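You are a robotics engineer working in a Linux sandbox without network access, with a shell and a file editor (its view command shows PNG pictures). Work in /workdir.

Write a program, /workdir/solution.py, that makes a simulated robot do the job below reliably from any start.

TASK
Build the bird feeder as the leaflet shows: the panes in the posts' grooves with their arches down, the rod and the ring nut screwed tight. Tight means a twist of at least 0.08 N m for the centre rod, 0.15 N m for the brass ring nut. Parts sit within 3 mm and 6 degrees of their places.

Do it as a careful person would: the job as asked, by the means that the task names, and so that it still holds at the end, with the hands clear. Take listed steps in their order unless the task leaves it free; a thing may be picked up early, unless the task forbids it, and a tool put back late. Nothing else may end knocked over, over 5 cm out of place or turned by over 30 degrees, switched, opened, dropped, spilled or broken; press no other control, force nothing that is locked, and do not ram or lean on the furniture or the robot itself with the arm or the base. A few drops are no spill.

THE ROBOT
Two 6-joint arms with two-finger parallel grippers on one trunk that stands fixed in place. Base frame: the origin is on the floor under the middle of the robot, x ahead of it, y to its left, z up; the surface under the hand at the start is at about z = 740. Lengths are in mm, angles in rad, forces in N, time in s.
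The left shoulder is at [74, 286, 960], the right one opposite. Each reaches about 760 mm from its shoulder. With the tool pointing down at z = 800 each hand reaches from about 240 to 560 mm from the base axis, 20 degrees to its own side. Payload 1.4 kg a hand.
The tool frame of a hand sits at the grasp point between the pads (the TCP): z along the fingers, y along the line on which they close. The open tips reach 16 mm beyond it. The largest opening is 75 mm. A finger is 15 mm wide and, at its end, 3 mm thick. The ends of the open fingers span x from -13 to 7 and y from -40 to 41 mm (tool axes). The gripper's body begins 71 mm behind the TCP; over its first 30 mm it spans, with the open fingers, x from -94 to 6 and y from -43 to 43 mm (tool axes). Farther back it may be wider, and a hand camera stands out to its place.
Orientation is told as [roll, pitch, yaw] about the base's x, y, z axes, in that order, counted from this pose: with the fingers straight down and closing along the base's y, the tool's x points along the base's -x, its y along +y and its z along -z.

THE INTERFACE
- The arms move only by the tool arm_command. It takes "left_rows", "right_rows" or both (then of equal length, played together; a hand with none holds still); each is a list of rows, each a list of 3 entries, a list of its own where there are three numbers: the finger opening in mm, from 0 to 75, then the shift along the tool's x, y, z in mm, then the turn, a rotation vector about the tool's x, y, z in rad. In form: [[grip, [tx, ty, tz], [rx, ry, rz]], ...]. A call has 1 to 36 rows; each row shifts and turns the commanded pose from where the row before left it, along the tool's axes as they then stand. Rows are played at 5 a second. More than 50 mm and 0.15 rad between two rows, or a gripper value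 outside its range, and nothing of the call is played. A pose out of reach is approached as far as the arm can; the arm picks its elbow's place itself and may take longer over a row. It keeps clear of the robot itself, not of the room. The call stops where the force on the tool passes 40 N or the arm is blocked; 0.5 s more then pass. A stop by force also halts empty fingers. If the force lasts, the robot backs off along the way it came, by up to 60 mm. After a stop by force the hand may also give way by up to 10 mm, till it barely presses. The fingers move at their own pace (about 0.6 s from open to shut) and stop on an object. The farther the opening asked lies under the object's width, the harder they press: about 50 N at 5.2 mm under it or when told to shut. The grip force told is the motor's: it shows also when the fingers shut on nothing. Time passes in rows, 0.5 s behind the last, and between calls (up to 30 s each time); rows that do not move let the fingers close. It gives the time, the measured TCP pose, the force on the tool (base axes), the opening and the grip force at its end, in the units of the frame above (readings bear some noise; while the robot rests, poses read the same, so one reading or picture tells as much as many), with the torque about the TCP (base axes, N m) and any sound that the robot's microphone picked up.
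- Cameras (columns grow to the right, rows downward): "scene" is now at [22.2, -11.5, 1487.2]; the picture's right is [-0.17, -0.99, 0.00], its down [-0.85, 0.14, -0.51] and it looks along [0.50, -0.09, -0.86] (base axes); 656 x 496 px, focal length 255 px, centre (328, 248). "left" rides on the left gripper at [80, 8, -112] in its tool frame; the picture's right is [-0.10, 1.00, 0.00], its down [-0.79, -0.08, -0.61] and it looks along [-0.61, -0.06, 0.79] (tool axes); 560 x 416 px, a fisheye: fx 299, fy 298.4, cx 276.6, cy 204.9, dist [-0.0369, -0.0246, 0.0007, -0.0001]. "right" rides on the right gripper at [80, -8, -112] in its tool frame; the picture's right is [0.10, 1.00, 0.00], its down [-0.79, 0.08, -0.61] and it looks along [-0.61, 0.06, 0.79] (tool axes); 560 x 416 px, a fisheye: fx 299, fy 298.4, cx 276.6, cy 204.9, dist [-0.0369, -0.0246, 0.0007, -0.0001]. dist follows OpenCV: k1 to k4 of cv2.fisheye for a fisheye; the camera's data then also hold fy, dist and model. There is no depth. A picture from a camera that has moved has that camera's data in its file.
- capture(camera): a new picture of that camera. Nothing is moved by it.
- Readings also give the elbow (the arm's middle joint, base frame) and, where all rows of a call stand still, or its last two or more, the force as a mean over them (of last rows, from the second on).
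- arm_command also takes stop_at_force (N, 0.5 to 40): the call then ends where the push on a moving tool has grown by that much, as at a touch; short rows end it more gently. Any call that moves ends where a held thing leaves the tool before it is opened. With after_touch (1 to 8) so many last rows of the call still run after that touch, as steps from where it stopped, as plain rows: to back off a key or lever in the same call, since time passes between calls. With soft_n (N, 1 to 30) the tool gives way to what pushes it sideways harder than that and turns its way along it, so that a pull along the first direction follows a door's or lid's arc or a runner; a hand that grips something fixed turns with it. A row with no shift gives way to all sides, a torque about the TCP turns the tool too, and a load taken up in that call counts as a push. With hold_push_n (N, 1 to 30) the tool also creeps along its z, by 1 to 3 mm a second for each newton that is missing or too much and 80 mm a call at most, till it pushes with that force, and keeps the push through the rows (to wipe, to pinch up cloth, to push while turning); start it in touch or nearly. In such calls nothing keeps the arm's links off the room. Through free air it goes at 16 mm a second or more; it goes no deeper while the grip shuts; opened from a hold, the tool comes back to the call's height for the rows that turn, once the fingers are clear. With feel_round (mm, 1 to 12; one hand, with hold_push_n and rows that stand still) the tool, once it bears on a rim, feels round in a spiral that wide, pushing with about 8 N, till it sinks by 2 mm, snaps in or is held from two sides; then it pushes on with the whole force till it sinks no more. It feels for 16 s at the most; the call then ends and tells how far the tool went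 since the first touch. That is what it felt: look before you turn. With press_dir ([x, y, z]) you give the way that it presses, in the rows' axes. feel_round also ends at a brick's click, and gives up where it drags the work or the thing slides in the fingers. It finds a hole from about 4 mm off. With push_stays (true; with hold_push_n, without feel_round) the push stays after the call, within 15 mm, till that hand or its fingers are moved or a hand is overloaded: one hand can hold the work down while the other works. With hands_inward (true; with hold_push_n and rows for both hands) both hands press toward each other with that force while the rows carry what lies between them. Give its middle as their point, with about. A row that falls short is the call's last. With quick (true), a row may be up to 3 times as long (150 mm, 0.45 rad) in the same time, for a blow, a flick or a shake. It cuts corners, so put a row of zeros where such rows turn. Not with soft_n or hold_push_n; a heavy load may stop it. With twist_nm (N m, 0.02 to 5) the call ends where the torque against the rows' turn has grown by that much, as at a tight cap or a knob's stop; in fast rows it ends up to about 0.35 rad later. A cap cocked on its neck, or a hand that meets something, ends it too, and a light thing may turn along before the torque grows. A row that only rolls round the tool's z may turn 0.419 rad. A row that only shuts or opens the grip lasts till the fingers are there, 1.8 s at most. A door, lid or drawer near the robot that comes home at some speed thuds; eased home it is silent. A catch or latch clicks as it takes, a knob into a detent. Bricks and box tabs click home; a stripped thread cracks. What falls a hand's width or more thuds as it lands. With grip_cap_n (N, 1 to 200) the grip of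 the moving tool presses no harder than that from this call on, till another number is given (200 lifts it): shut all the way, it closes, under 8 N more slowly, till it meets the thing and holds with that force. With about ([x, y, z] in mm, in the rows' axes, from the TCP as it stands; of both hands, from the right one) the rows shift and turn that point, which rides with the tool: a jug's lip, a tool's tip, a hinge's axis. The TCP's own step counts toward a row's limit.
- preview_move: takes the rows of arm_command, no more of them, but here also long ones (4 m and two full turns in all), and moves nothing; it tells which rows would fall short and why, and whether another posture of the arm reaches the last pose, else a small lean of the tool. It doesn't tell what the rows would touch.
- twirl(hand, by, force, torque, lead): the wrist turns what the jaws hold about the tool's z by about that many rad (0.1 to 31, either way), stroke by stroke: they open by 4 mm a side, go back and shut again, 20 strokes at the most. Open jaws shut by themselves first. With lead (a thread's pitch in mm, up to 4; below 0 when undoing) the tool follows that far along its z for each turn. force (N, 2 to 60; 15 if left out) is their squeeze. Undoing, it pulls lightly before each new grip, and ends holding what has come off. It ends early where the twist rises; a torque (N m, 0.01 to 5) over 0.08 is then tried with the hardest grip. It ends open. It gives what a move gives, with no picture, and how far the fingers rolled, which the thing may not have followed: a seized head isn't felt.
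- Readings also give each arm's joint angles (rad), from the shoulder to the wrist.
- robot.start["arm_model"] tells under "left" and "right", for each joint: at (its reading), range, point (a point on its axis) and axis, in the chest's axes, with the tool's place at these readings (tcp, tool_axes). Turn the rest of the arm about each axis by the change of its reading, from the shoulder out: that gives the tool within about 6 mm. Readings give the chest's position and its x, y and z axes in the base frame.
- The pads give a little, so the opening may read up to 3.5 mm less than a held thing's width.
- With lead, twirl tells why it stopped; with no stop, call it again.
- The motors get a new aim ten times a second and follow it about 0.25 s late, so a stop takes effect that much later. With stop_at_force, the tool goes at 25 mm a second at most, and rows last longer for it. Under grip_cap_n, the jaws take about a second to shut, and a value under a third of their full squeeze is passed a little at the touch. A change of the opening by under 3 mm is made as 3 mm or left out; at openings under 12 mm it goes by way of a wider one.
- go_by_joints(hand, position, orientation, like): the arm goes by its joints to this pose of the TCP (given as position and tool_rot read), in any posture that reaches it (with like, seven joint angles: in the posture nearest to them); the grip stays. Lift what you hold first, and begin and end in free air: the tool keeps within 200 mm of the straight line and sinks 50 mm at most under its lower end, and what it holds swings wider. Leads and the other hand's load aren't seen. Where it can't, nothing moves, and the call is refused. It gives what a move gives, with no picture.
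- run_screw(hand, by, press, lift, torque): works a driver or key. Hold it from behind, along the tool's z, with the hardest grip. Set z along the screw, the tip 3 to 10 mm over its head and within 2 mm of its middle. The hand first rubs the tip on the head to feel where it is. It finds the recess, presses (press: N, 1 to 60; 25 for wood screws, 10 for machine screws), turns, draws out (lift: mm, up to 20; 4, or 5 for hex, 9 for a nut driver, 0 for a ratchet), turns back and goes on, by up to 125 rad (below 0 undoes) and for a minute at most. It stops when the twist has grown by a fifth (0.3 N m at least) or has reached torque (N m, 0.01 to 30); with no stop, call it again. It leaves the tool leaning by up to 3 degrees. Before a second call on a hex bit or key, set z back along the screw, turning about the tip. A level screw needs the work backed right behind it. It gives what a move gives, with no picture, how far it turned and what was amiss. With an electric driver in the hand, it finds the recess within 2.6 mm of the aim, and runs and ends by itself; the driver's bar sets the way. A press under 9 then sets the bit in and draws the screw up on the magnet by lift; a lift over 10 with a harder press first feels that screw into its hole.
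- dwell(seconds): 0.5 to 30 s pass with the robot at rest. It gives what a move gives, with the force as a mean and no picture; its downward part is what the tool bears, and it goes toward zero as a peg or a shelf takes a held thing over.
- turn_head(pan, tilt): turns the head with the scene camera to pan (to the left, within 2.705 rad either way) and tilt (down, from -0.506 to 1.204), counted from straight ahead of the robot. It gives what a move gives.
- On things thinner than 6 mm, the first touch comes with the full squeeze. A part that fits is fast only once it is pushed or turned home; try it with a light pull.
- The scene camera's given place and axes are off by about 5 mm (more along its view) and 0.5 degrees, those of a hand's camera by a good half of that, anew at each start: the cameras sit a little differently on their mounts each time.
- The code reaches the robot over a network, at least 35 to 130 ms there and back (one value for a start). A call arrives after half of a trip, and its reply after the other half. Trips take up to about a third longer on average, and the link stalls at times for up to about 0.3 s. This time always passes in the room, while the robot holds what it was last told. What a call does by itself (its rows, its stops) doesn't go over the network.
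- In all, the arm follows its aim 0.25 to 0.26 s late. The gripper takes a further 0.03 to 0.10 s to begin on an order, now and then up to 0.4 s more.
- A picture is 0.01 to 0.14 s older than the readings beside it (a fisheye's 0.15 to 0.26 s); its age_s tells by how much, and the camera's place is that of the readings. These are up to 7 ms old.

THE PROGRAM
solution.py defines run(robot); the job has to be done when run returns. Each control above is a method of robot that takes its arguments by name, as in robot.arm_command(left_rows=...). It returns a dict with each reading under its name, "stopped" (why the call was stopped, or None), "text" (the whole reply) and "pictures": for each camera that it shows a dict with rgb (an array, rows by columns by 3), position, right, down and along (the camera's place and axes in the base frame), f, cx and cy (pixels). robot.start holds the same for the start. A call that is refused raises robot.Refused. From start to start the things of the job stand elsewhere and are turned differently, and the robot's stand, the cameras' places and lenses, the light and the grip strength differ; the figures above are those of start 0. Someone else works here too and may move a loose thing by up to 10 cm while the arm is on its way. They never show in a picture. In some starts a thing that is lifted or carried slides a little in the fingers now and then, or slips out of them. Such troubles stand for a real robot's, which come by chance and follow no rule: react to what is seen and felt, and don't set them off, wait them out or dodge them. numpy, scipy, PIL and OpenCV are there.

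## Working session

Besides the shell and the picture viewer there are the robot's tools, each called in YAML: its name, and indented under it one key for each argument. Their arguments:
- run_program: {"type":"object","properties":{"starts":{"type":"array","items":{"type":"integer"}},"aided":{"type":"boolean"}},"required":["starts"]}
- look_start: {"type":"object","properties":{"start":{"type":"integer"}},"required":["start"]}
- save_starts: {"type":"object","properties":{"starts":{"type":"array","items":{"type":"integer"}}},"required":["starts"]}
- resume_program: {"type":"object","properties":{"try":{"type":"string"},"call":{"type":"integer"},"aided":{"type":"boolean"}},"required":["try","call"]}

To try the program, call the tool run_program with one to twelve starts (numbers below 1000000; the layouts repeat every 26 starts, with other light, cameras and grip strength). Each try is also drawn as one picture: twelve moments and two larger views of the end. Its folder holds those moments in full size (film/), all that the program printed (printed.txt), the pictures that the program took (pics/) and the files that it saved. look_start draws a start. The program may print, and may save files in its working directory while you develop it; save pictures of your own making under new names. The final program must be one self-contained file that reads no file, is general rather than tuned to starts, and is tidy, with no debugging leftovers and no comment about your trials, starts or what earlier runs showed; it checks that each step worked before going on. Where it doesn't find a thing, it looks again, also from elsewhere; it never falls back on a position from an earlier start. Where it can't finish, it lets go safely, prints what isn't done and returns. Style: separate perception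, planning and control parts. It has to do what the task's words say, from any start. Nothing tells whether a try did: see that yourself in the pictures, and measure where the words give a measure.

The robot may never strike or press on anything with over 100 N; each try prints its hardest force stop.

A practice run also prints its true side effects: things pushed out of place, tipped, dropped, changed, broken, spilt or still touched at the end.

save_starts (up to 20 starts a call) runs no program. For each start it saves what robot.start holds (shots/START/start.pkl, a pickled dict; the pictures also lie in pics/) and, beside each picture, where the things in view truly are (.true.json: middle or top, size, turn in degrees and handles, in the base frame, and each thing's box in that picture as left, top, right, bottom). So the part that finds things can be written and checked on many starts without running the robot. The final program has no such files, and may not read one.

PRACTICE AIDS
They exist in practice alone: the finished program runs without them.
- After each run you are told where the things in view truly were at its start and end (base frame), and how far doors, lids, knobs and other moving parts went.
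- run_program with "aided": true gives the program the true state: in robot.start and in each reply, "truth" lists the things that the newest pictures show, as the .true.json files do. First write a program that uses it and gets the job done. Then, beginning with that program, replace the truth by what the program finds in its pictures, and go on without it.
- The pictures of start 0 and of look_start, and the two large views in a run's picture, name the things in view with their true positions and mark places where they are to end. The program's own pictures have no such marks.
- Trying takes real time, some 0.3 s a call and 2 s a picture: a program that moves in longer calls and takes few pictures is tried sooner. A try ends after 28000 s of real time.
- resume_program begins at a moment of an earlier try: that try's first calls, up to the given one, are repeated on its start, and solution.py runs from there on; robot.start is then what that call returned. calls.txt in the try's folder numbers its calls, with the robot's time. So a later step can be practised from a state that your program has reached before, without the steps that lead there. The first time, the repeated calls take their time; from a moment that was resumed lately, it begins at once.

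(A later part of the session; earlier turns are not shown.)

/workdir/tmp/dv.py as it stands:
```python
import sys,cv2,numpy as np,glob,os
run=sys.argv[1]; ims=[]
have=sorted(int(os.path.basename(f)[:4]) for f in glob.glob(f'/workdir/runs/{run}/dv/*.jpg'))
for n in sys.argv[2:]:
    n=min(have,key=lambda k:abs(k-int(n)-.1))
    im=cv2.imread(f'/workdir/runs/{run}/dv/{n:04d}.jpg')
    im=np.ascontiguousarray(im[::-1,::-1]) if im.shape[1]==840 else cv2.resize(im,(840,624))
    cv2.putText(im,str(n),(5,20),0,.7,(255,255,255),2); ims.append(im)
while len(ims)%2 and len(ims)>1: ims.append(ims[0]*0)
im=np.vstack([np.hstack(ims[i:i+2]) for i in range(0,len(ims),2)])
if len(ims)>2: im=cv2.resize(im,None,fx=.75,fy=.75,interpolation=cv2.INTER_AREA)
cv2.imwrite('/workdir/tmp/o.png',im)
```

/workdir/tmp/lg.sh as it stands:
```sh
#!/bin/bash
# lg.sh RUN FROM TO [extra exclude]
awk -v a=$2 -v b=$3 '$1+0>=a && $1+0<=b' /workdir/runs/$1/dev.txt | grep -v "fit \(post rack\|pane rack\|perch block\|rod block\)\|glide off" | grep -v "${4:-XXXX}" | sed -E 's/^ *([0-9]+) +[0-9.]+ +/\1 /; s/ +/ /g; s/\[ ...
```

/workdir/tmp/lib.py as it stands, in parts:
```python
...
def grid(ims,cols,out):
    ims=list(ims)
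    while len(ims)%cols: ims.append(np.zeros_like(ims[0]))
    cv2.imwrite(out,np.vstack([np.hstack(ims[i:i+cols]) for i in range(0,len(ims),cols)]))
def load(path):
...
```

View /workdir/tmp/o.png

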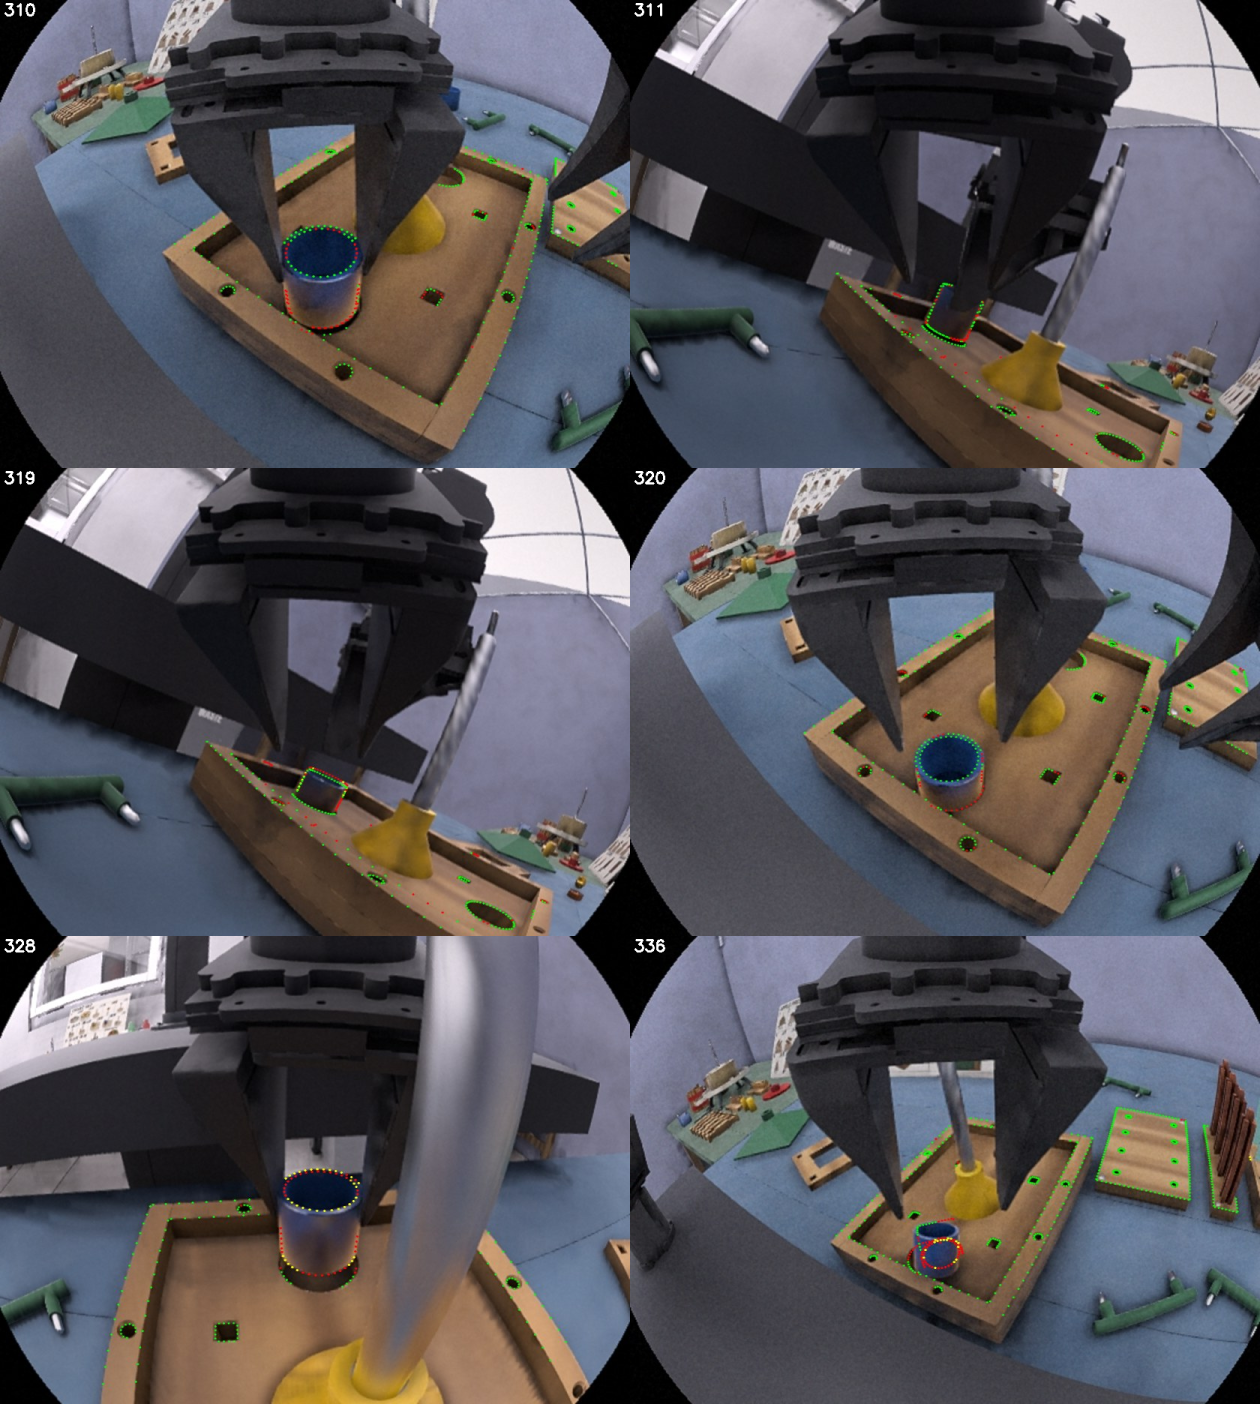

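```bash
cd /workdir; tmp/lg.sh 025_start9 470 575 "fit base\|fit+ pane.*sh0.[0-4]\|fit post.*sh\(0.[7-9]\|1\)" | head -150
```

```text
472 fit pane R n84 sh0.89 su1 d[0.1 -0.1 0.1][-1 -0 0]
473 fit pane L n83 sh0.69 su1 d[-0.4 -0.2 -0.2][0 1 -0]
473 fit+ pane L n84 sh0.68 su0 d[-0.5 -1.2 -0.2][-12 4 2]
473 fit post L n84 sh0.60 su0 d[-0.1 0 -0.1][0 -0 4]
473 fit+ post L n80 sh0.63 su1 d[-0.1 -0 -0.4][-54 -13 11]
477 fit pane R n84 sh0.73 su2 d[0 0 0.1][2 -0 -1]
478 fit pane L n84 sh0.70 su1 d[-0.2 -0.1 -0.3][0 0 -0]
478 fit post L n85 sh0.59 su0 d[-0.1 0 -0 ][0 0 2]
478 fit+ post L n80 sh0.77 su2 d[0.1 0.1 -0.4][-48 -11 -46]
480 fit pane R n84 sh0.80 su0 d[0 -0 0.1][0 -0 -0]
481 fit pane L n85 sh0.69 su1 d[-0.1 -0.2 -0.1][0 -0 -0]
481 fit+ pane L n84 sh0.70 su0 d[-0.2 -2.5 0.1][-27 0 -19]
481 fit post L n89 sh0.55 su1 d[0 0 -0.3][1 1 6]
481 fit+ post L n80 sh0.79 su2 d[0.3 0.1 -0.4][-52 -14 -35]
482 -> None h 101.3 err[0.08 1.48][-0 0 -5] bias[-1.5 0.9 1.2]
482 probe 100.00
484 -> False h 99.5 err[-2.72 -0.81][-5 12 -7] bias[-1.5 0.9 1.2]
486 fit pane R n84 sh0.82 su1 d[-0 -0.1 0.4][-2 -1 -1]
487 fit pane L n79 sh0.69 su1 d[-0.4 -0.3 -0.1][0 4 -0]
487 fit+ pane L n80 sh0.71 su1 d[-0.2 -2.1 -0.3][-15 7 53]
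487 fit post L n85 sh0.56 su1 d[-0.1 0 0.2][-0 2 3]
487 fit+ post L n80 sh0.77 su2 d[0.1 0.1 -0.6][-54 -10 -45]
487 align 102.50 [0 0]
492 fit pane R n84 sh0.74 su1 d[-0 0.1 0 ][2 0 0]
493 fit pane L n84 sh0.68 su2 d[-0.2 -0.1 -0.5][0 0 -0]
493 fit+ pane L n84 sh0.67 su0 d[-0.3 -2.1 -0.4][-24 1 -15]
493 fit post L n85 sh0.60 su1 d[-0.1 0 -0.3][1 -0 5]
493 fit+ post L n89 sh0.62 su0 d[-0.2 -0 -0.1][40 7 19]
497 fit pane R n84 sh0.82 su1 d[0 0.1 0.1][1 -0 -1]
497 fit post R n52 sh0.62 su1 d[-0 -0.2 0.1][1 -0 4]
497 fit+ post R n52 sh0.64 su1 d[0.1 -0.8 -0 ][-8 -3 24]
498 fit pane L n84 sh0.64 su2 d[-0.2 -0.3 0.1][0 1 -0]
498 fit+ pane L n84 sh0.67 su1 d[-0.4 -4.1 0.1][-34 6 53]
498 fit post L n85 sh0.63 su1 d[-0.1 -0 -0.1][0 -0 0]
498 fit+ post L n91 sh0.62 su0 d[-0.2 -0 -0 ][33 7 2]
498 -> None h 104.4 err[-0.4 -0.42][-1 1 3] bias[-1.8 0.7 0.2]
498 probe 100.00
501 -> True h 95.2 err[-1.63 -0.48][-1 6 8] bias[-1.8 0.7 0.2]
501 descend 1.00
503 fit pane R n50 sh0.79 su1 d[-0 -0 0.1][1 -0 -1]
503 fit post R n29 sh0.11 su0 d[0.1 -0 -0 ][0 6 2]
503 fit+ post R n35 sh0.22 su6 d[-0.1 0.2 0.3][-112 -153 31]
503 fit+ post R n37 sh0.63 su0 d[-0 0.2 -0 ][2 11 26]
504 fit pane L n74 sh0.69 su4 d[-0.4 -0.3 -0.5][1 -0 -1]
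504 fit+ pane L n74 sh0.69 su0 d[-0.4 -1.1 -0.5][-8 -1 -1]
506 fit pane R n23 sh0.72 su0 d[0 -0 0][0 -0 -1]
506 fit post R n38 sh0.16 su1 d[-0.3 0 0.1][-2 -22 -5]
506 fit+ post R n40 sh0.15 su2 d[-0 -0.1 -0.2][29 -114 9]
506 fit post R n25 sh0.65 su1 d[-0 -0.1 0.1][2 0 -0]
506 fit+ post R n23 sh0.66 su0 d[0 0.1 -0 ][6 42 -20]
507 fit pane L n68 sh0.68 su3 d[-0.4 -0.2 -0.3][1 -0 -1]
507 fit+ pane L n69 sh0.67 su0 d[-0.4 -0.5 -0.2][-3 -1 -10]
507 fit post L n53 sh0.58 su8 d[-0.1 -0.4 0 ][1 -3 1]
507 fit+ post L n62 sh0.84 su4 d[-0.2 0.1 -0.3][0 -139 51]
508 TROUBLE the pane sticks on its way down
509 install pane
509 bring pane ([-0 -45 25],[45 -0 25])
509 approach
512 fit pane R n84 sh0.82 su1 d[-0 0.1 0.1][-0 -0 1]
514 fit pane L n99 sh0.72 su0 d[0.5 -0.1 -0.2][-3 1 -1]
514 fit post L n89 sh0.42 su24 d[0.1 -1.2 -0.4][5 17 -27]
514 fit+ post L n90 sh0.50 su1 d[0.3 -0.5 0.2][28 -50 9]
514 fit post L n91 sh0.55 su6 d[0.4 0.1 0.2][-1 1 6]
514 fit+ post L n91 sh0.75 su7 d[0.5 0.1 0 ][-47 -14 122]
514 -> None h 124.3 err[2.51 -2.68][1 -3 55] bias[0 0 0]
514 descend 117.50
516 fit pane R n84 sh0.83 su1 d[0 0.3 0.2][4 -0 2]
516 fit post R n43 sh0.67 su5 d[0 -0.3 0.8][42 2 3]
516 fit+ post R n42 sh0.67 su1 d[0.1 -0 0.1][43 3 -37]
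517 fit pane L n100 sh0.75 su10 d[0.9 -0 -0.4][0 2 1]
517 fit post L n89 sh0.39 su23 d[0.1 -1.1 -0.4][5 18 -27]
517 fit+ post L n90 sh0.53 su1 d[0.2 -0.4 0.1][32 -49 -8]
517 -> None h 120.7 err[-1.57 2.71][-7 5 18] bias[0.9 -1 0 ]
517 align 102.50 [0 0]
520 fit pane R n85 sh0.87 su1 d[0.1 0.1 0 ][2 0 -0]
521 fit pane L n103 sh0.73 su2 d[-0.3 -0.1 -0.4][0 1 -0]
521 fit post L n88 sh0.55 su1 d[0.2 -0 0.1][-2 -22 -14]
521 fit+ post L n89 sh0.54 su1 d[0.3 -0.1 0.1][-5 -42 -30]
524 fit pane R n85 sh0.88 su1 d[0.1 0 0 ][1 0 -0]
525 fit pane L n105 sh0.69 su1 d[-0.4 -0 -0.3][0 0 -0]
525 fit+ pane L n106 sh0.67 su0 d[-0.5 0.6 -0.4][6 2 11]
525 fit post L n89 sh0.54 su1 d[0.2 -0 0.1][-1 -21 -2]
525 fit+ post L n90 sh0.53 su2 d[0.1 0 0.1][-7 -104 -19]
528 fit pane R n85 sh0.88 su0 d[0 -0 0.1][1 -0 0]
528 fit post R n59 sh0.68 su0 d[0 -0.1 -0.1][0 0 -1]
528 fit+ post R n56 sh0.66 su2 d[0 -0.6 0 ][-1 33 -59]
529 fit pane L n107 sh0.68 su2 d[0 -0 -0.4][0 1 -0]
529 fit+ pane L n107 sh0.66 su0 d[-0.1 0.8 -0.7][8 3 14]
529 fit post L n90 sh0.55 su0 d[0.2 -0.1 0.1][-0 -13 0]
529 fit+ post L n90 sh0.56 su0 d[0.3 -0 0.1][-3 -54 -4]
532 fit pane R n85 sh0.89 su0 d[0.1 -0 0.1][0 -0 -0]
533 fit pane L n105 sh0.68 su2 d[-0.4 -0.1 -0.2][0 1 -0]
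533 fit+ pane L n104 sh0.71 su0 d[-0.2 -1.1 0.2][-11 -1 6]
533 fit post L n90 sh0.54 su1 d[0.1 0.1 0.1][-0 -8 5]
533 fit+ post L n90 sh0.59 su1 d[0.3 0.3 0.1][-4 -54 24]
533 fit post L n99 sh0.68 su0 d[-0.1 0 0.1][0 0 -1]
533 fit+ post L n99 sh0.67 su0 d[-0.2 0.1 0.1][-12 2 -8]
533 -> None h 104.0 err[-0.53 0.79][3 -0 5] bias[-1.1 1.2 3.1]
533 probe 100.00
534 -> False h 101.4 err[0.14 -0.21][1 1 2] bias[-1.1 1.2 3.1]
536 fit pane R n85 sh0.89 su0 d[0.5 0 0.1][0 -4 -0]
537 fit pane L n102 sh0.78 su1 d[-0.6 -0.2 -0.3][0 3 -0]
537 fit post L n90 sh0.57 su1 d[0.2 0.1 0.1][1 -8 12]
537 fit+ post L n90 sh0.56 su0 d[0.2 0.2 0.1][-1 -47 8]
537 align 102.50 [0 0]
539 fit pane R n85 sh0.88 su0 d[0.1 0 0.1][1 -0 -0]
540 fit pane L n106 sh0.74 su1 d[0.2 0 -0.1][-0 1 0]
540 fit post L n88 sh0.61 su0 d[0.3 0 0.1][-0 -2 -0]
540 fit+ post L n88 sh0.56 su0 d[0.4 0 0.1][-0 11 -1]
544 fit pane R n85 sh0.87 su0 d[0 -0 0.1][0 -0 0]
545 fit pane L n105 sh0.70 su3 d[-0.6 -0.1 -0.3][1 -0 -0]
545 fit post L n89 sh0.58 su0 d[0.2 -0.1 0.1][-2 -9 -2]
545 fit+ post L n90 sh0.59 su0 d[0.3 -0.1 0.1][-7 -38 -9]
550 fit pane R n85 sh0.89 su0 d[0.1 -0 0 ][0 -0 0]
551 fit pane L n104 sh0.67 su1 d[-0.4 -0.1 -0.3][0 0 -0]
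551 fit+ pane L n104 sh0.62 su0 d[-0.7 0.9 -0.6][10 5 22]
551 fit post L n89 sh0.58 su0 d[0.2 -0 0.1][-1 -6 1]
551 fit+ post L n90 sh0.64 su1 d[0.3 -0.2 0.1][-12 -58 -0]
552 -> None h 103.7 err[0.99 -0.74][-3 1 -1] bias[-1.7 2.3 3.2]
552 probe 100.00
555 -> True h 94.1 err[0.24 0.05][0 -1 3] bias[-1.7 2.3 3.2]
555 descend 1.00
557 fit+ base R n63 sh0.62 su0 d[0.2 -0.5 -0.2][-1 -0 -8]
557 fit pane R n55 sh0.89 su0 d[-0 -0 0.1][-0 -0 -1]
557 fit post R n37 sh0.12 su0 d[-0.1 0 0 ][0 9 1]
557 fit+ post R n37 sh0.19 su4 d[1.4 -0 0.1][-80 73 -51]
558 fit pane L n83 sh0.64 su2 d[-0.5 -0.1 -0.3][0 0 -1]
558 fit+ pane L n84 sh0.73 su0 d[-1.1 -1.7 0.1][-16 10 12]
558 fit post L n78 sh0.61 su0 d[0.2 -0.1 0.1][-1 -7 -1]
558 fit+ post L n81 sh0.62 su1 d[0.1 -0.1 0 ][-5 -55 -18]
558 fit post L n86 sh0.57 su12 d[-0.6 0 0 ][0 -1 -2]
558 fit+ post L n87 sh0.83 su0 d[-0.4 0.1 -0 ][-7 -19 -10]
560 fit+ base R n58 sh0.47 su1 d[-0.1 -2.1 -0.5][-0 -0 -6]
560 fit+ base R n56 sh0.47 su0 d[-0 -0.8 -0.6][-15 3 -13]
560 fit pane R n35 sh0.73 su0 d[-0 -0 0.1][-0 -0 -0]
560 fit post R n57 sh0.14 su1 d[-0.1 0 0.6][-1 -10 -3]
560 fit+ post R n53 sh0.10 su1 d[-0.1 -0 -0 ][58 7 -5]
561 fit pane L n78 sh0.74 su2 d[0.4 0.1 -0.3][1 0 1]
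561 fit post L n78 sh0.48 su1 d[0 -0.1 0 ][-0 -5 -1]
561 fit+ post L n75 sh0.49 su1 d[-0.1 -0.1 -0 ][-4 -76 -21]
561 fit post L n76 sh0.27 su2 d[-0.4 0.1 0 ][0 1 -3]
561 fit+ post L n87 sh0.78 su2 d[-0.2 0.1 0.1][-18 -69 -51]
563 fit+ base R n57 sh0.56 su2 d[-0.1 0.3 -1 ][-0 -1 -5]
563 fit pane R n26 sh0.75 su0 d[-0 0 0.1][0 -0 -0]
563 fit post R n74 sh0.06 su3 d[1.1 -0.2 -0.6][1 15 8]
563 fit+ post R n73 sh0.06 su1 d[0.1 0 -0 ][2 29 -30]
563 fit post R n15 sh0.57 su0 d[0 -0.3 0.2][5 1 1]
564 fit pane L n81 sh0.71 su3 d[-0.2 -0.3 0.1][0 -1 -0]
564 fit post L n81 sh0.25 su2 d[-0.2 -0.2 -0 ][0 2 -1]
564 fit+ post L n84 sh0.73 su10 d[-0.4 0.4 0 ][2 -235 47]
```

```bash
cd /workdir; python3 tmp/dv.py 025_start9 497 498 503 507 570 571; tmp/lg.sh 025_start9 330 470 "fit" | grep -v "grip\|let_go\|close_on" | tail -60
```

```text
336 hand_over left [0.09 0.38 1.57 0.12 0.59 1.05] right[-3 0 87]z[0.56 0 -0.83]
346 approach
351 -> None h 24.0 err[-2.36 2.39][5 13 5] bias[0 0 0]
351 descend 27.50
351 -> None h 24.0 err[-2.36 2.39][5 13 5] bias[0 0 0]
351 align 12.50 [0 0]
354 -> None h 12.5 err[-0.05 -0.36][-1 4 -2] bias[0 0 0]
354 probe 10.00
357 -> True h 3.1 err[-0.88 0.49][-2 4 -2] bias[0 0 0]
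357 descend 0.00
358 -> None h 0.1 err[-0.78 0.66][-2 3 -2] bias[0.5 -0.4 0 ]
359 leave
363 -> None h 0.1 err[-0.27 0.43][2 -1 7] bias[0.5 -0.4 0 ]
363 CHECKPOINT post
363 install pane
363 bring pane ([0 45 25])
363 take right[10 -0 100]z[-0.68 0 -0.73] pane
371 approach
375 -> None h 122.1 err[2.81 -0.43][6 -38 -32] bias[0 0 0]
375 descend 117.50
378 -> None h 113.7 err[-0.52 -2.49][-3 -10 2] bias[0.3 1 0 ]
378 align 102.50 [0 0]
383 -> None h 101.7 err[0.37 0.52][4 -1 -0] bias[0.8 0.1 1.6]
383 probe 100.00
385 -> False h 99.4 err[-3.14 2.88][9 11 2] bias[0.8 0.1 1.6]
388 align 102.50 [0 0]
396 -> None h 102.4 err[0.02 -0.12][-2 -1 2] bias[0.5 -0.1 1.9]
396 probe 100.00
399 -> True h 94.7 err[-1.16 -0.1 ][-1 3 5] bias[0.5 -0.1 1.9]
399 descend 1.00
411 -> None h 0.9 err[0.4 -0.27][-1 -6 0] bias[0.4 -0.1 1.9]
411 leave
415 -> None h 0.1 err[0.61 -0.14][6 0 6] bias[0.4 -0.1 1.9]
415 CHECKPOINT pane
415 install pane
415 bring pane ([-45 0 25])
415 take right[10 -0 100]z[-0.68 0 -0.73] pane
423 approach
427 -> None h 122.5 err[-1.76 2.94][20 -0 -7] bias[0 0 0]
427 descend 117.50
430 -> None h 112.7 err[0.62 1.3 ][7 -8 -1] bias[-0.4 -0.8 0 ]
430 align 102.50 [0 0]
436 -> None h 101.4 err[-0.03 -0.06][-3 -3 -1] bias[-1.5 0.1 2.7]
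436 probe 100.00
439 -> True h 92.8 err[0.41 -0.82][-5 -2 -1] bias[-1.5 0.1 2.7]
439 descend 1.00
448 -> None h 1.1 err[0.06 0.48][2 -1 2] bias[-1.5 -0.1 2.7]
448 leave
452 -> None h 0.3 err[0.56 0.34][-1 1 6] bias[-1.5 -0.1 2.7]
452 CHECKPOINT pane
452 install pane
452 bring pane ([45 -0 25])
452 take right[10 -0 100]z[-0.68 0 -0.73] pane
460 approach
464 -> None h 119.7 err[-0.06 -3.79][1 -14 -7] bias[0 0 0]
464 descend 117.50
467 -> None h 113.1 err[0.8 1.32][21 -5 -17] bias[-0.5 -0.8 0 ]
467 align 102.50 [0 0]
```

View /workdir/tmp/o.png

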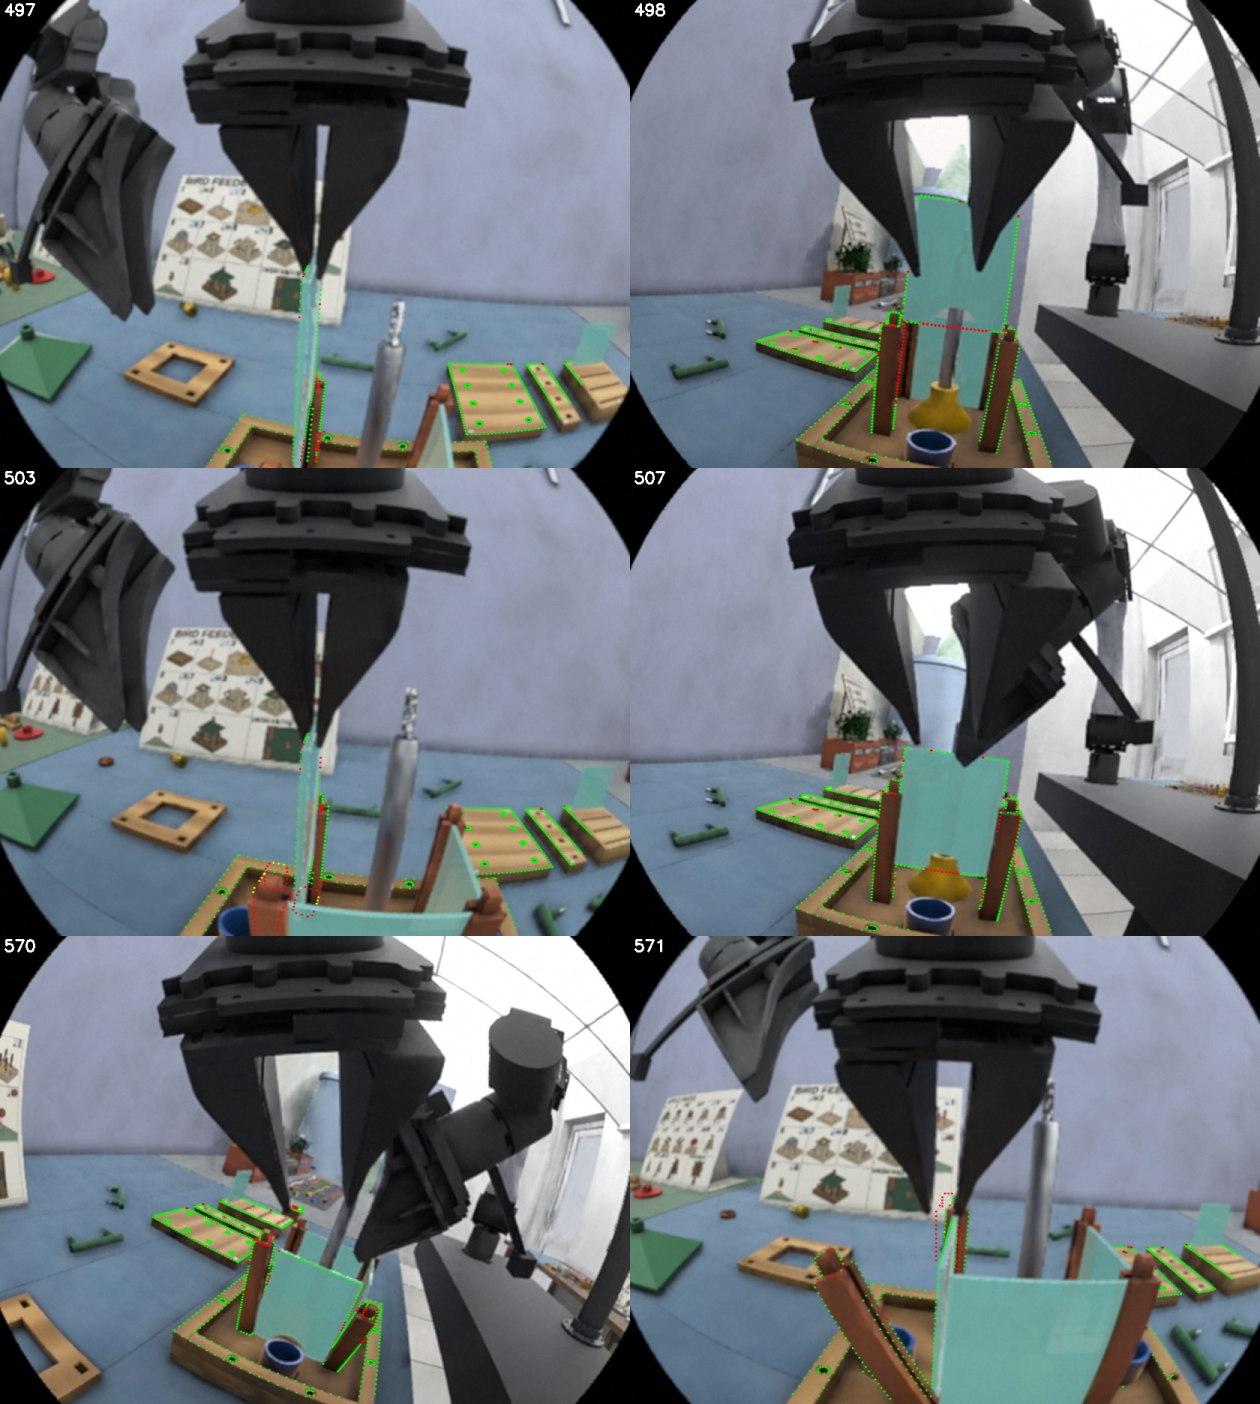

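```bash
cd /workdir/tmp; cat > z3.py <<'EOF'
from lib import *
run=sys.argv[1]; L=load(run); ims=[]
first=int(os.environ.get('F',1)) if 'os' in dir() else 1
for a in sys.argv[2:]:
    n,x,y,h=map(int,a.split(','))
    e=L[n]; assert e[0]=='capture',(n,e[0])
    im=list(e[2]['pictures'].values())[0]['rgb'][::-1,::-1,::-1]
    x=int(x*560/630); y=int(y*560/630); x0=min(max(x-h,0),560-2*h); y0=min(max(y-h,0),416-2*h)
    c=cv2.resize(np.ascontiguousarray(im[y0:y0+2*h,x0:x0+2*h]),(480,480),interpolation=cv2.INTER_CUBIC); cv2.putText(c,str(n),(5,20),0,.7,(255,255,255),2); ims.append(c)
grid(ims,3,'o.png')
EOF
python3 z3.py 025_start9 498,270,330,30 498,380,335,30 503,290,420,45 504,380,335,40 571,200,350,45 571,490,340,45
```

```text
(no output)
```

View /workdir/tmp/o.png

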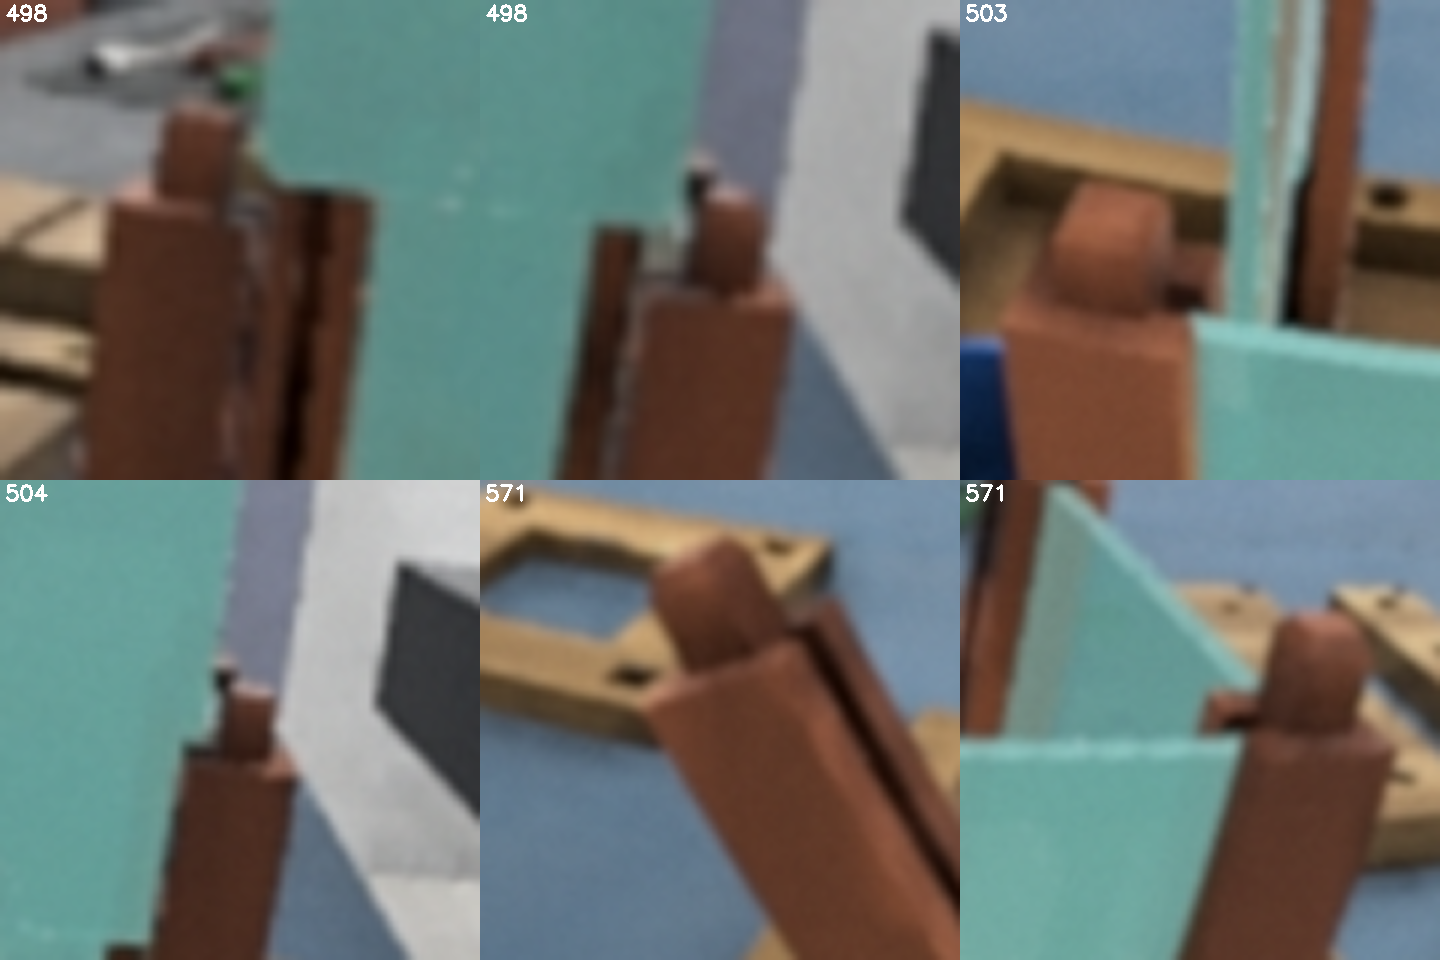

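```bash
cd /workdir; tmp/lg.sh 025_start9 440 475 "fit base\|fit.* pane" | head -70;  python3 tmp/dv.py 025_start9 447 451 452 464
```

```text
441 fit post R n49 sh0.73 su0 d[0.1 -0 0.1][0 -0 1]
441 fit post R n46 sh0.50 su3 d[0.1 0.4 0 ][-1 0 2]
441 fit+ post R n43 sh0.51 su1 d[0.2 0 -0.5][-7 7 11]
442 fit post L n120 sh0.75 su0 d[-0 0 -0.1][0 -0 -1]
442 fit post L n31 sh0.38 su1 d[-0.1 0 0.2][0 -0 0]
442 fit+ post L n31 sh0.16 su1 d[0.2 -0.1 -0 ][7 54 -1]
444 fit post R n37 sh0.72 su2 d[0.3 0 0.1][0 1 0]
444 fit post R n63 sh0.62 su1 d[0.3 -0.1 -0 ][-1 0 -2]
444 fit+ post R n62 sh0.57 su1 d[0.2 -0.6 -0.3][-6 1 -10]
445 fit post L n120 sh0.79 su13 d[-0.2 -0.5 -0.1][1 -0 -1]
445 fit post L n31 sh0.32 su1 d[-0.1 0 0.2][-0 -0 0]
445 fit+ post L n27 sh0.21 su1 d[0 -0 -0][48 80 -6]
447 fit post R n29 sh0.74 su0 d[0 0 0][0 0 -0]
447 fit post R n79 sh0.75 su4 d[0.4 -0.1 -0.2][-2 -0 5]
448 fit post L n121 sh0.80 su12 d[-0.2 -0.5 -0.1][1 -0 -1]
448 fit post L n30 sh0.25 su0 d[-0.1 0 0 ][-0 -0 0]
448 fit+ post L n37 sh0.23 su2 d[0.3 -0.1 0 ][16 95 -34]
448 -> None h 1.1 err[0.06 0.48][2 -1 2] bias[-1.5 -0.1 2.7]
448 leave
448 let_go right 3.00
449 grip (11.00) right tcp[310.8 -38.5 863.7] gap11.0 F 0.0 M 0.01 -0.01 spring 0.06
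451 fit post L n123 sh0.82 su2 d[-0.1 -0.6 -0.2][0 0 -1]
451 fit post L n30 sh0.31 su0 d[-0.3 0.1 0.1][-0 -0 0]
451 fit+ post L n32 sh0.16 su2 d[0.1 -0.1 0 ][52 83 -4]
452 fit post R n39 sh0.71 su0 d[0.1 -0 -0.1][-0 -0 1]
452 fit post R n87 sh0.80 su4 d[0.8 -0 0 ][-2 0 -2]
452 -> None h 0.3 err[0.56 0.34][-1 1 6] bias[-1.5 -0.1 2.7]
452 CHECKPOINT pane
452 install pane
452 bring pane ([45 -0 25])
452 take right[10 -0 100]z[-0.68 0 -0.73] pane
453 close_on right[10 -0 100]z[-0.68 0 -0.73] pane
458 grip (0,200.00) right tcp[539.9 -349.9 846.9] gap2.0 F 52.2 M -0.02 -0.03 spring -0.01
460 approach
462 fit post R n31 sh0.73 su1 d[-0 -0.1 -0.1][2 0 -1]
464 fit post L n80 sh0.67 su2 d[0 -0.3 -0.1][1 0 -4]
464 fit+ post L n80 sh0.88 su4 d[-0.1 -0.4 -0.7][12 57 -68]
464 fit post L n90 sh0.54 su1 d[-0 0 -0.1][0 2 1]
464 fit+ post L n80 sh0.74 su1 d[0 0 -0.5][-51 -10 -5]
464 -> None h 119.7 err[-0.06 -3.79][1 -14 -7] bias[0 0 0]
464 descend 117.50
466 fit post R n42 sh0.65 su4 d[-0 -0 0.4][51 10 12]
466 fit+ post R n52 sh0.24 su3 d[-0.3 1.4 0 ][95 53 33]
467 fit post L n76 sh0.88 su1 d[-0 0.1 -0.3][1 10 3]
467 fit post L n86 sh0.54 su1 d[-0.1 -0.1 -0 ][-1 2 10]
467 fit+ post L n80 sh0.76 su1 d[0.1 0 -0.5][-47 -9 -35]
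467 -> None h 113.1 err[0.8 1.32][21 -5 -17] bias[-0.5 -0.8 0 ]
467 align 102.50 [0 0]
472 fit post R n61 sh0.85 su5 d[-0.1 -0.7 0.5][40 10 34]
473 fit post L n76 sh0.90 su1 d[0 0.1 -0.3][1 14 1]
473 fit post L n84 sh0.60 su0 d[-0.1 0 -0.1][0 -0 4]
473 fit+ post L n80 sh0.63 su1 d[-0.1 -0 -0.4][-54 -13 11]
```

View /workdir/tmp/o.png

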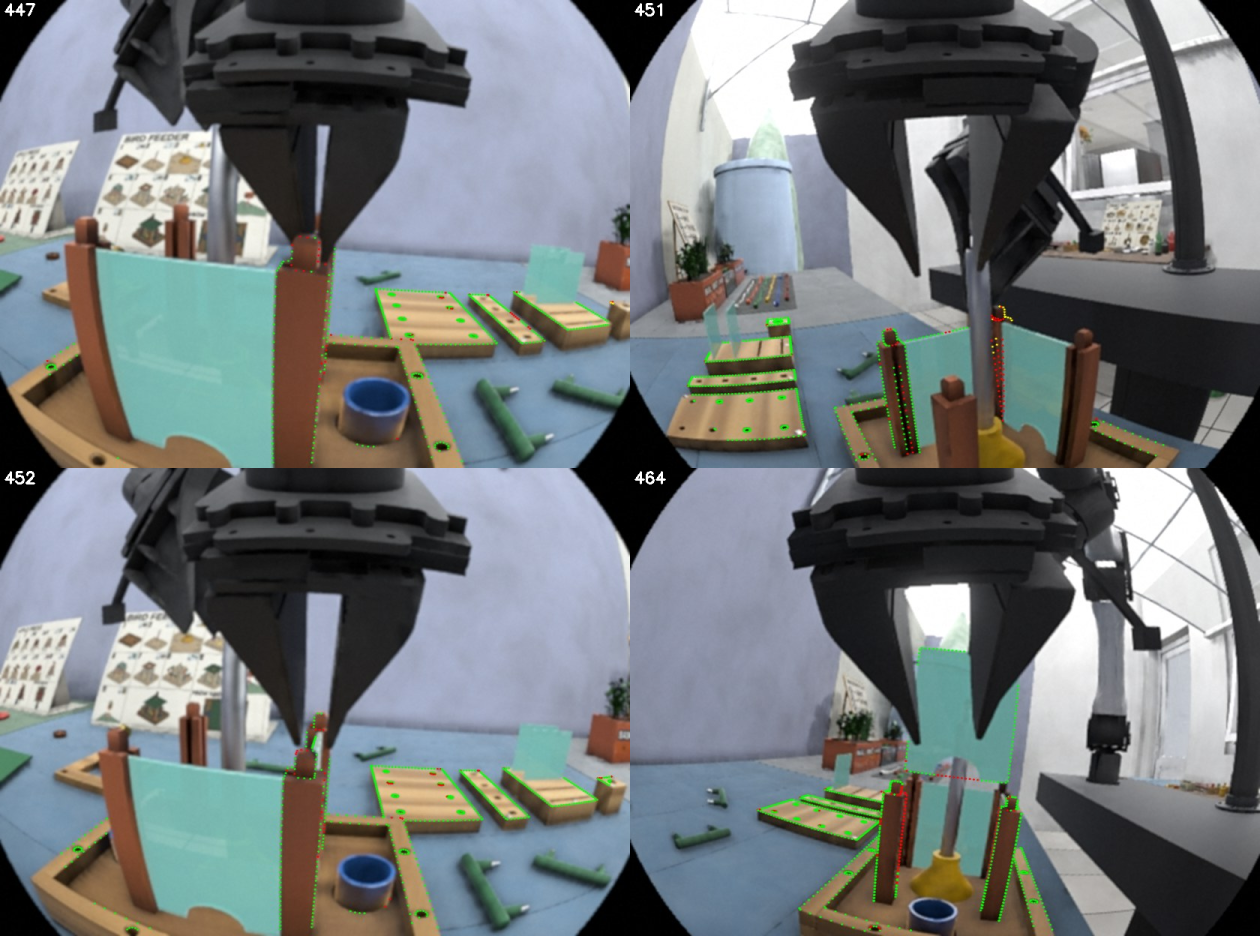

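```bash
cd /workdir; tmp/lg.sh 025_start3 300 603 "fit\|grip\|let_go\|close_on" | awk '/install/{print} /->/{l=$0} /probe|align|TROUBLE|leave|hand_over|take/{printf "%s; ",$0; getline; print}' | cut -c1-150 | tail -60; python3 tmp/dv.py 025_start3 420 470 520 603
```

```text
301 probe 10.00; 304 -> True h 4.7 err[-0.48 0.22][-1 0 -2] bias[-1.7 0.7 0.5]
306 leave; 310 -> None h -0.1 err[-0.3 0.59][4 1 -27] bias[-1.6 0.6 0.5]
310 install post
310 take right[0 3 87]z[0 -0.2 -0.98] post; 318 approach
322 align 12.50 [0 0]; 331 -> None h 12.5 err[0.68 -0.2 ][-2 -2 3] bias[-1.4 -1.8 2.5]
331 probe 10.00; 334 -> True h 3.2 err[0.91 -0.16][-3 1 3] bias[-1.4 -1.8 2.5]
336 leave; 340 -> None h 0.1 err[-0.51 -0.21][-2 1 1] bias[-1.9 -1.6 2.5]
340 install post
340 take right[0 3 87]z[0 -0.2 -0.98] post; 349 approach
353 align 12.50 [0 0]; 357 -> None h 11.5 err[-0.39 0.25][8 5 1] bias[0.6 0.2 -1.9]
357 probe 10.00; 360 -> True h 3.2 err[-0.27 0.51][3 1 2] bias[0.6 0.2 -1.9]
362 leave; 366 -> None h -0.1 err[-0.4 0.36][-1 -1 1] bias[0.7 -0.3 -1.9]
366 install pane
366 take right[10 -0 100]z[-0.68 0 -0.73] pane; 374 approach
381 align 102.50 [0 0]; 386 -> None h 102.7 err[0.23 -0.3 ][-1 -2 1] bias[-0.2 -0.7 1.8]
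386 probe 100.00; 389 -> True h 93.9 err[0.09 -1.06][-4 -0 1] bias[-0.2 -0.7 1.8]
401 leave; 405 -> None h 0.4 err[0.29 0.35][2 2 6] bias[-0 0.2 1.8]
405 install pane
405 take right[10 -0 100]z[-0.68 0 -0.73] pane; 413 approach
420 align 102.50 [0 0]; 431 -> None h 103.7 err[0.04 0.34][-2 -0 0] bias[0.5 0 1.6]
431 probe 100.00; 434 -> True h 94.3 err[-0.48 0.19][1 1 0] bias[0.5 0 1.6]
446 leave; 450 -> None h 0.3 err[0.61 -0.01][5 -0 3] bias[0.6 0.8 1.6]
450 install pane
450 take right[10 -0 100]z[-0.68 0 -0.73] pane; 458 approach
465 align 102.50 [0 0]; 469 -> None h 102.9 err[-0.67 0.56][-1 -1 1] bias[-0.4 2 -1.1]
469 probe 100.00; 472 -> True h 92.3 err[0.84 0.07][1 -3 2] bias[-0.4 2 -1.1]
481 leave; 485 -> None h 0.1 err[-0.03 0.36][-3 -10 9] bias[0.4 1.2 -1.1]
485 install pane
485 take right[14 -0 100]z[-0.68 0 -0.73] pane; 493 approach
501 align 102.50 [0 0]; 506 -> None h 100.9 err[0.34 0.25][5 -0 5] bias[1.5 -1.9 -0.3]
506 probe 100.00; 509 -> True h 88.7 err[-0.1 0.1][-8 -1 16] bias[1.5 -1.9 -0.3]
518 leave; 522 -> None h 0.1 err[-0.9 0.01][-4 2 1] bias[2.7 -1.3 -0.3]
522 install frame
522 take left[-22 44 20]z[0.68 -0 -0.73] frame; 530 approach
537 align 12.50 [0 0]; 545 -> None h 12.5 err[-0.27 -0.09][-3 0 -2] bias[1.4 -0.6 1.8]
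545 probe 10.00; 547 -> False h 10.2 err[1.17 0.38][-2 -8 -4] bias[1.4 -0.6 1.8]
550 align 12.50 [0 0]; 558 -> None h 13.8 err[0.59 -0.42][-1 1 -2] bias[1.9 -1.6 1.8]
558 probe 10.00; 560 -> False h 9.8 err[2.07 0.15][2 -7 -2] bias[1.9 -1.6 1.8]
563 align 12.50 [0 1.17]; 570 -> None h 12.7 err[-0.39 1.23][3 -3 -0] bias[1.9 0.3 2.1]
570 probe 10.00; 572 -> False h 9.9 err[1.05 1.07][3 -7 3] bias[1.9 0.3 2.1]
575 align 12.50 [0 -1.17]; 579 -> None h 11.9 err[-0.99 -0.78][5 -3 -1] bias[0.5 -0.9 2 ]
579 probe 10.00; 581 -> False h 9.8 err[-0.02 -1.2 ][2 -5 0] bias[0.5 -0.9 2 ]
584 align 12.50 [1.17 0 ]; 588 -> None h 12.9 err[0.54 -0.08][2 -3 1] bias[1.8 -0.1 2.2]
588 probe 10.00; 590 -> False h 9.8 err[2.03 0.21][1 -6 0] bias[1.8 -0.1 2.2]
593 align 12.50 [-1.17 0 ]; 597 -> None h 13.2 err[-1.3 0.72][-0 3 3] bias[0 0.4 2.3]
597 probe 10.00; 599 -> False h 10.1 err[1.18 0.69][-1 -9 -1] bias[0 0.4 2.3]
603 TROUBLE the frame doesn't go in; 603 install frame
```

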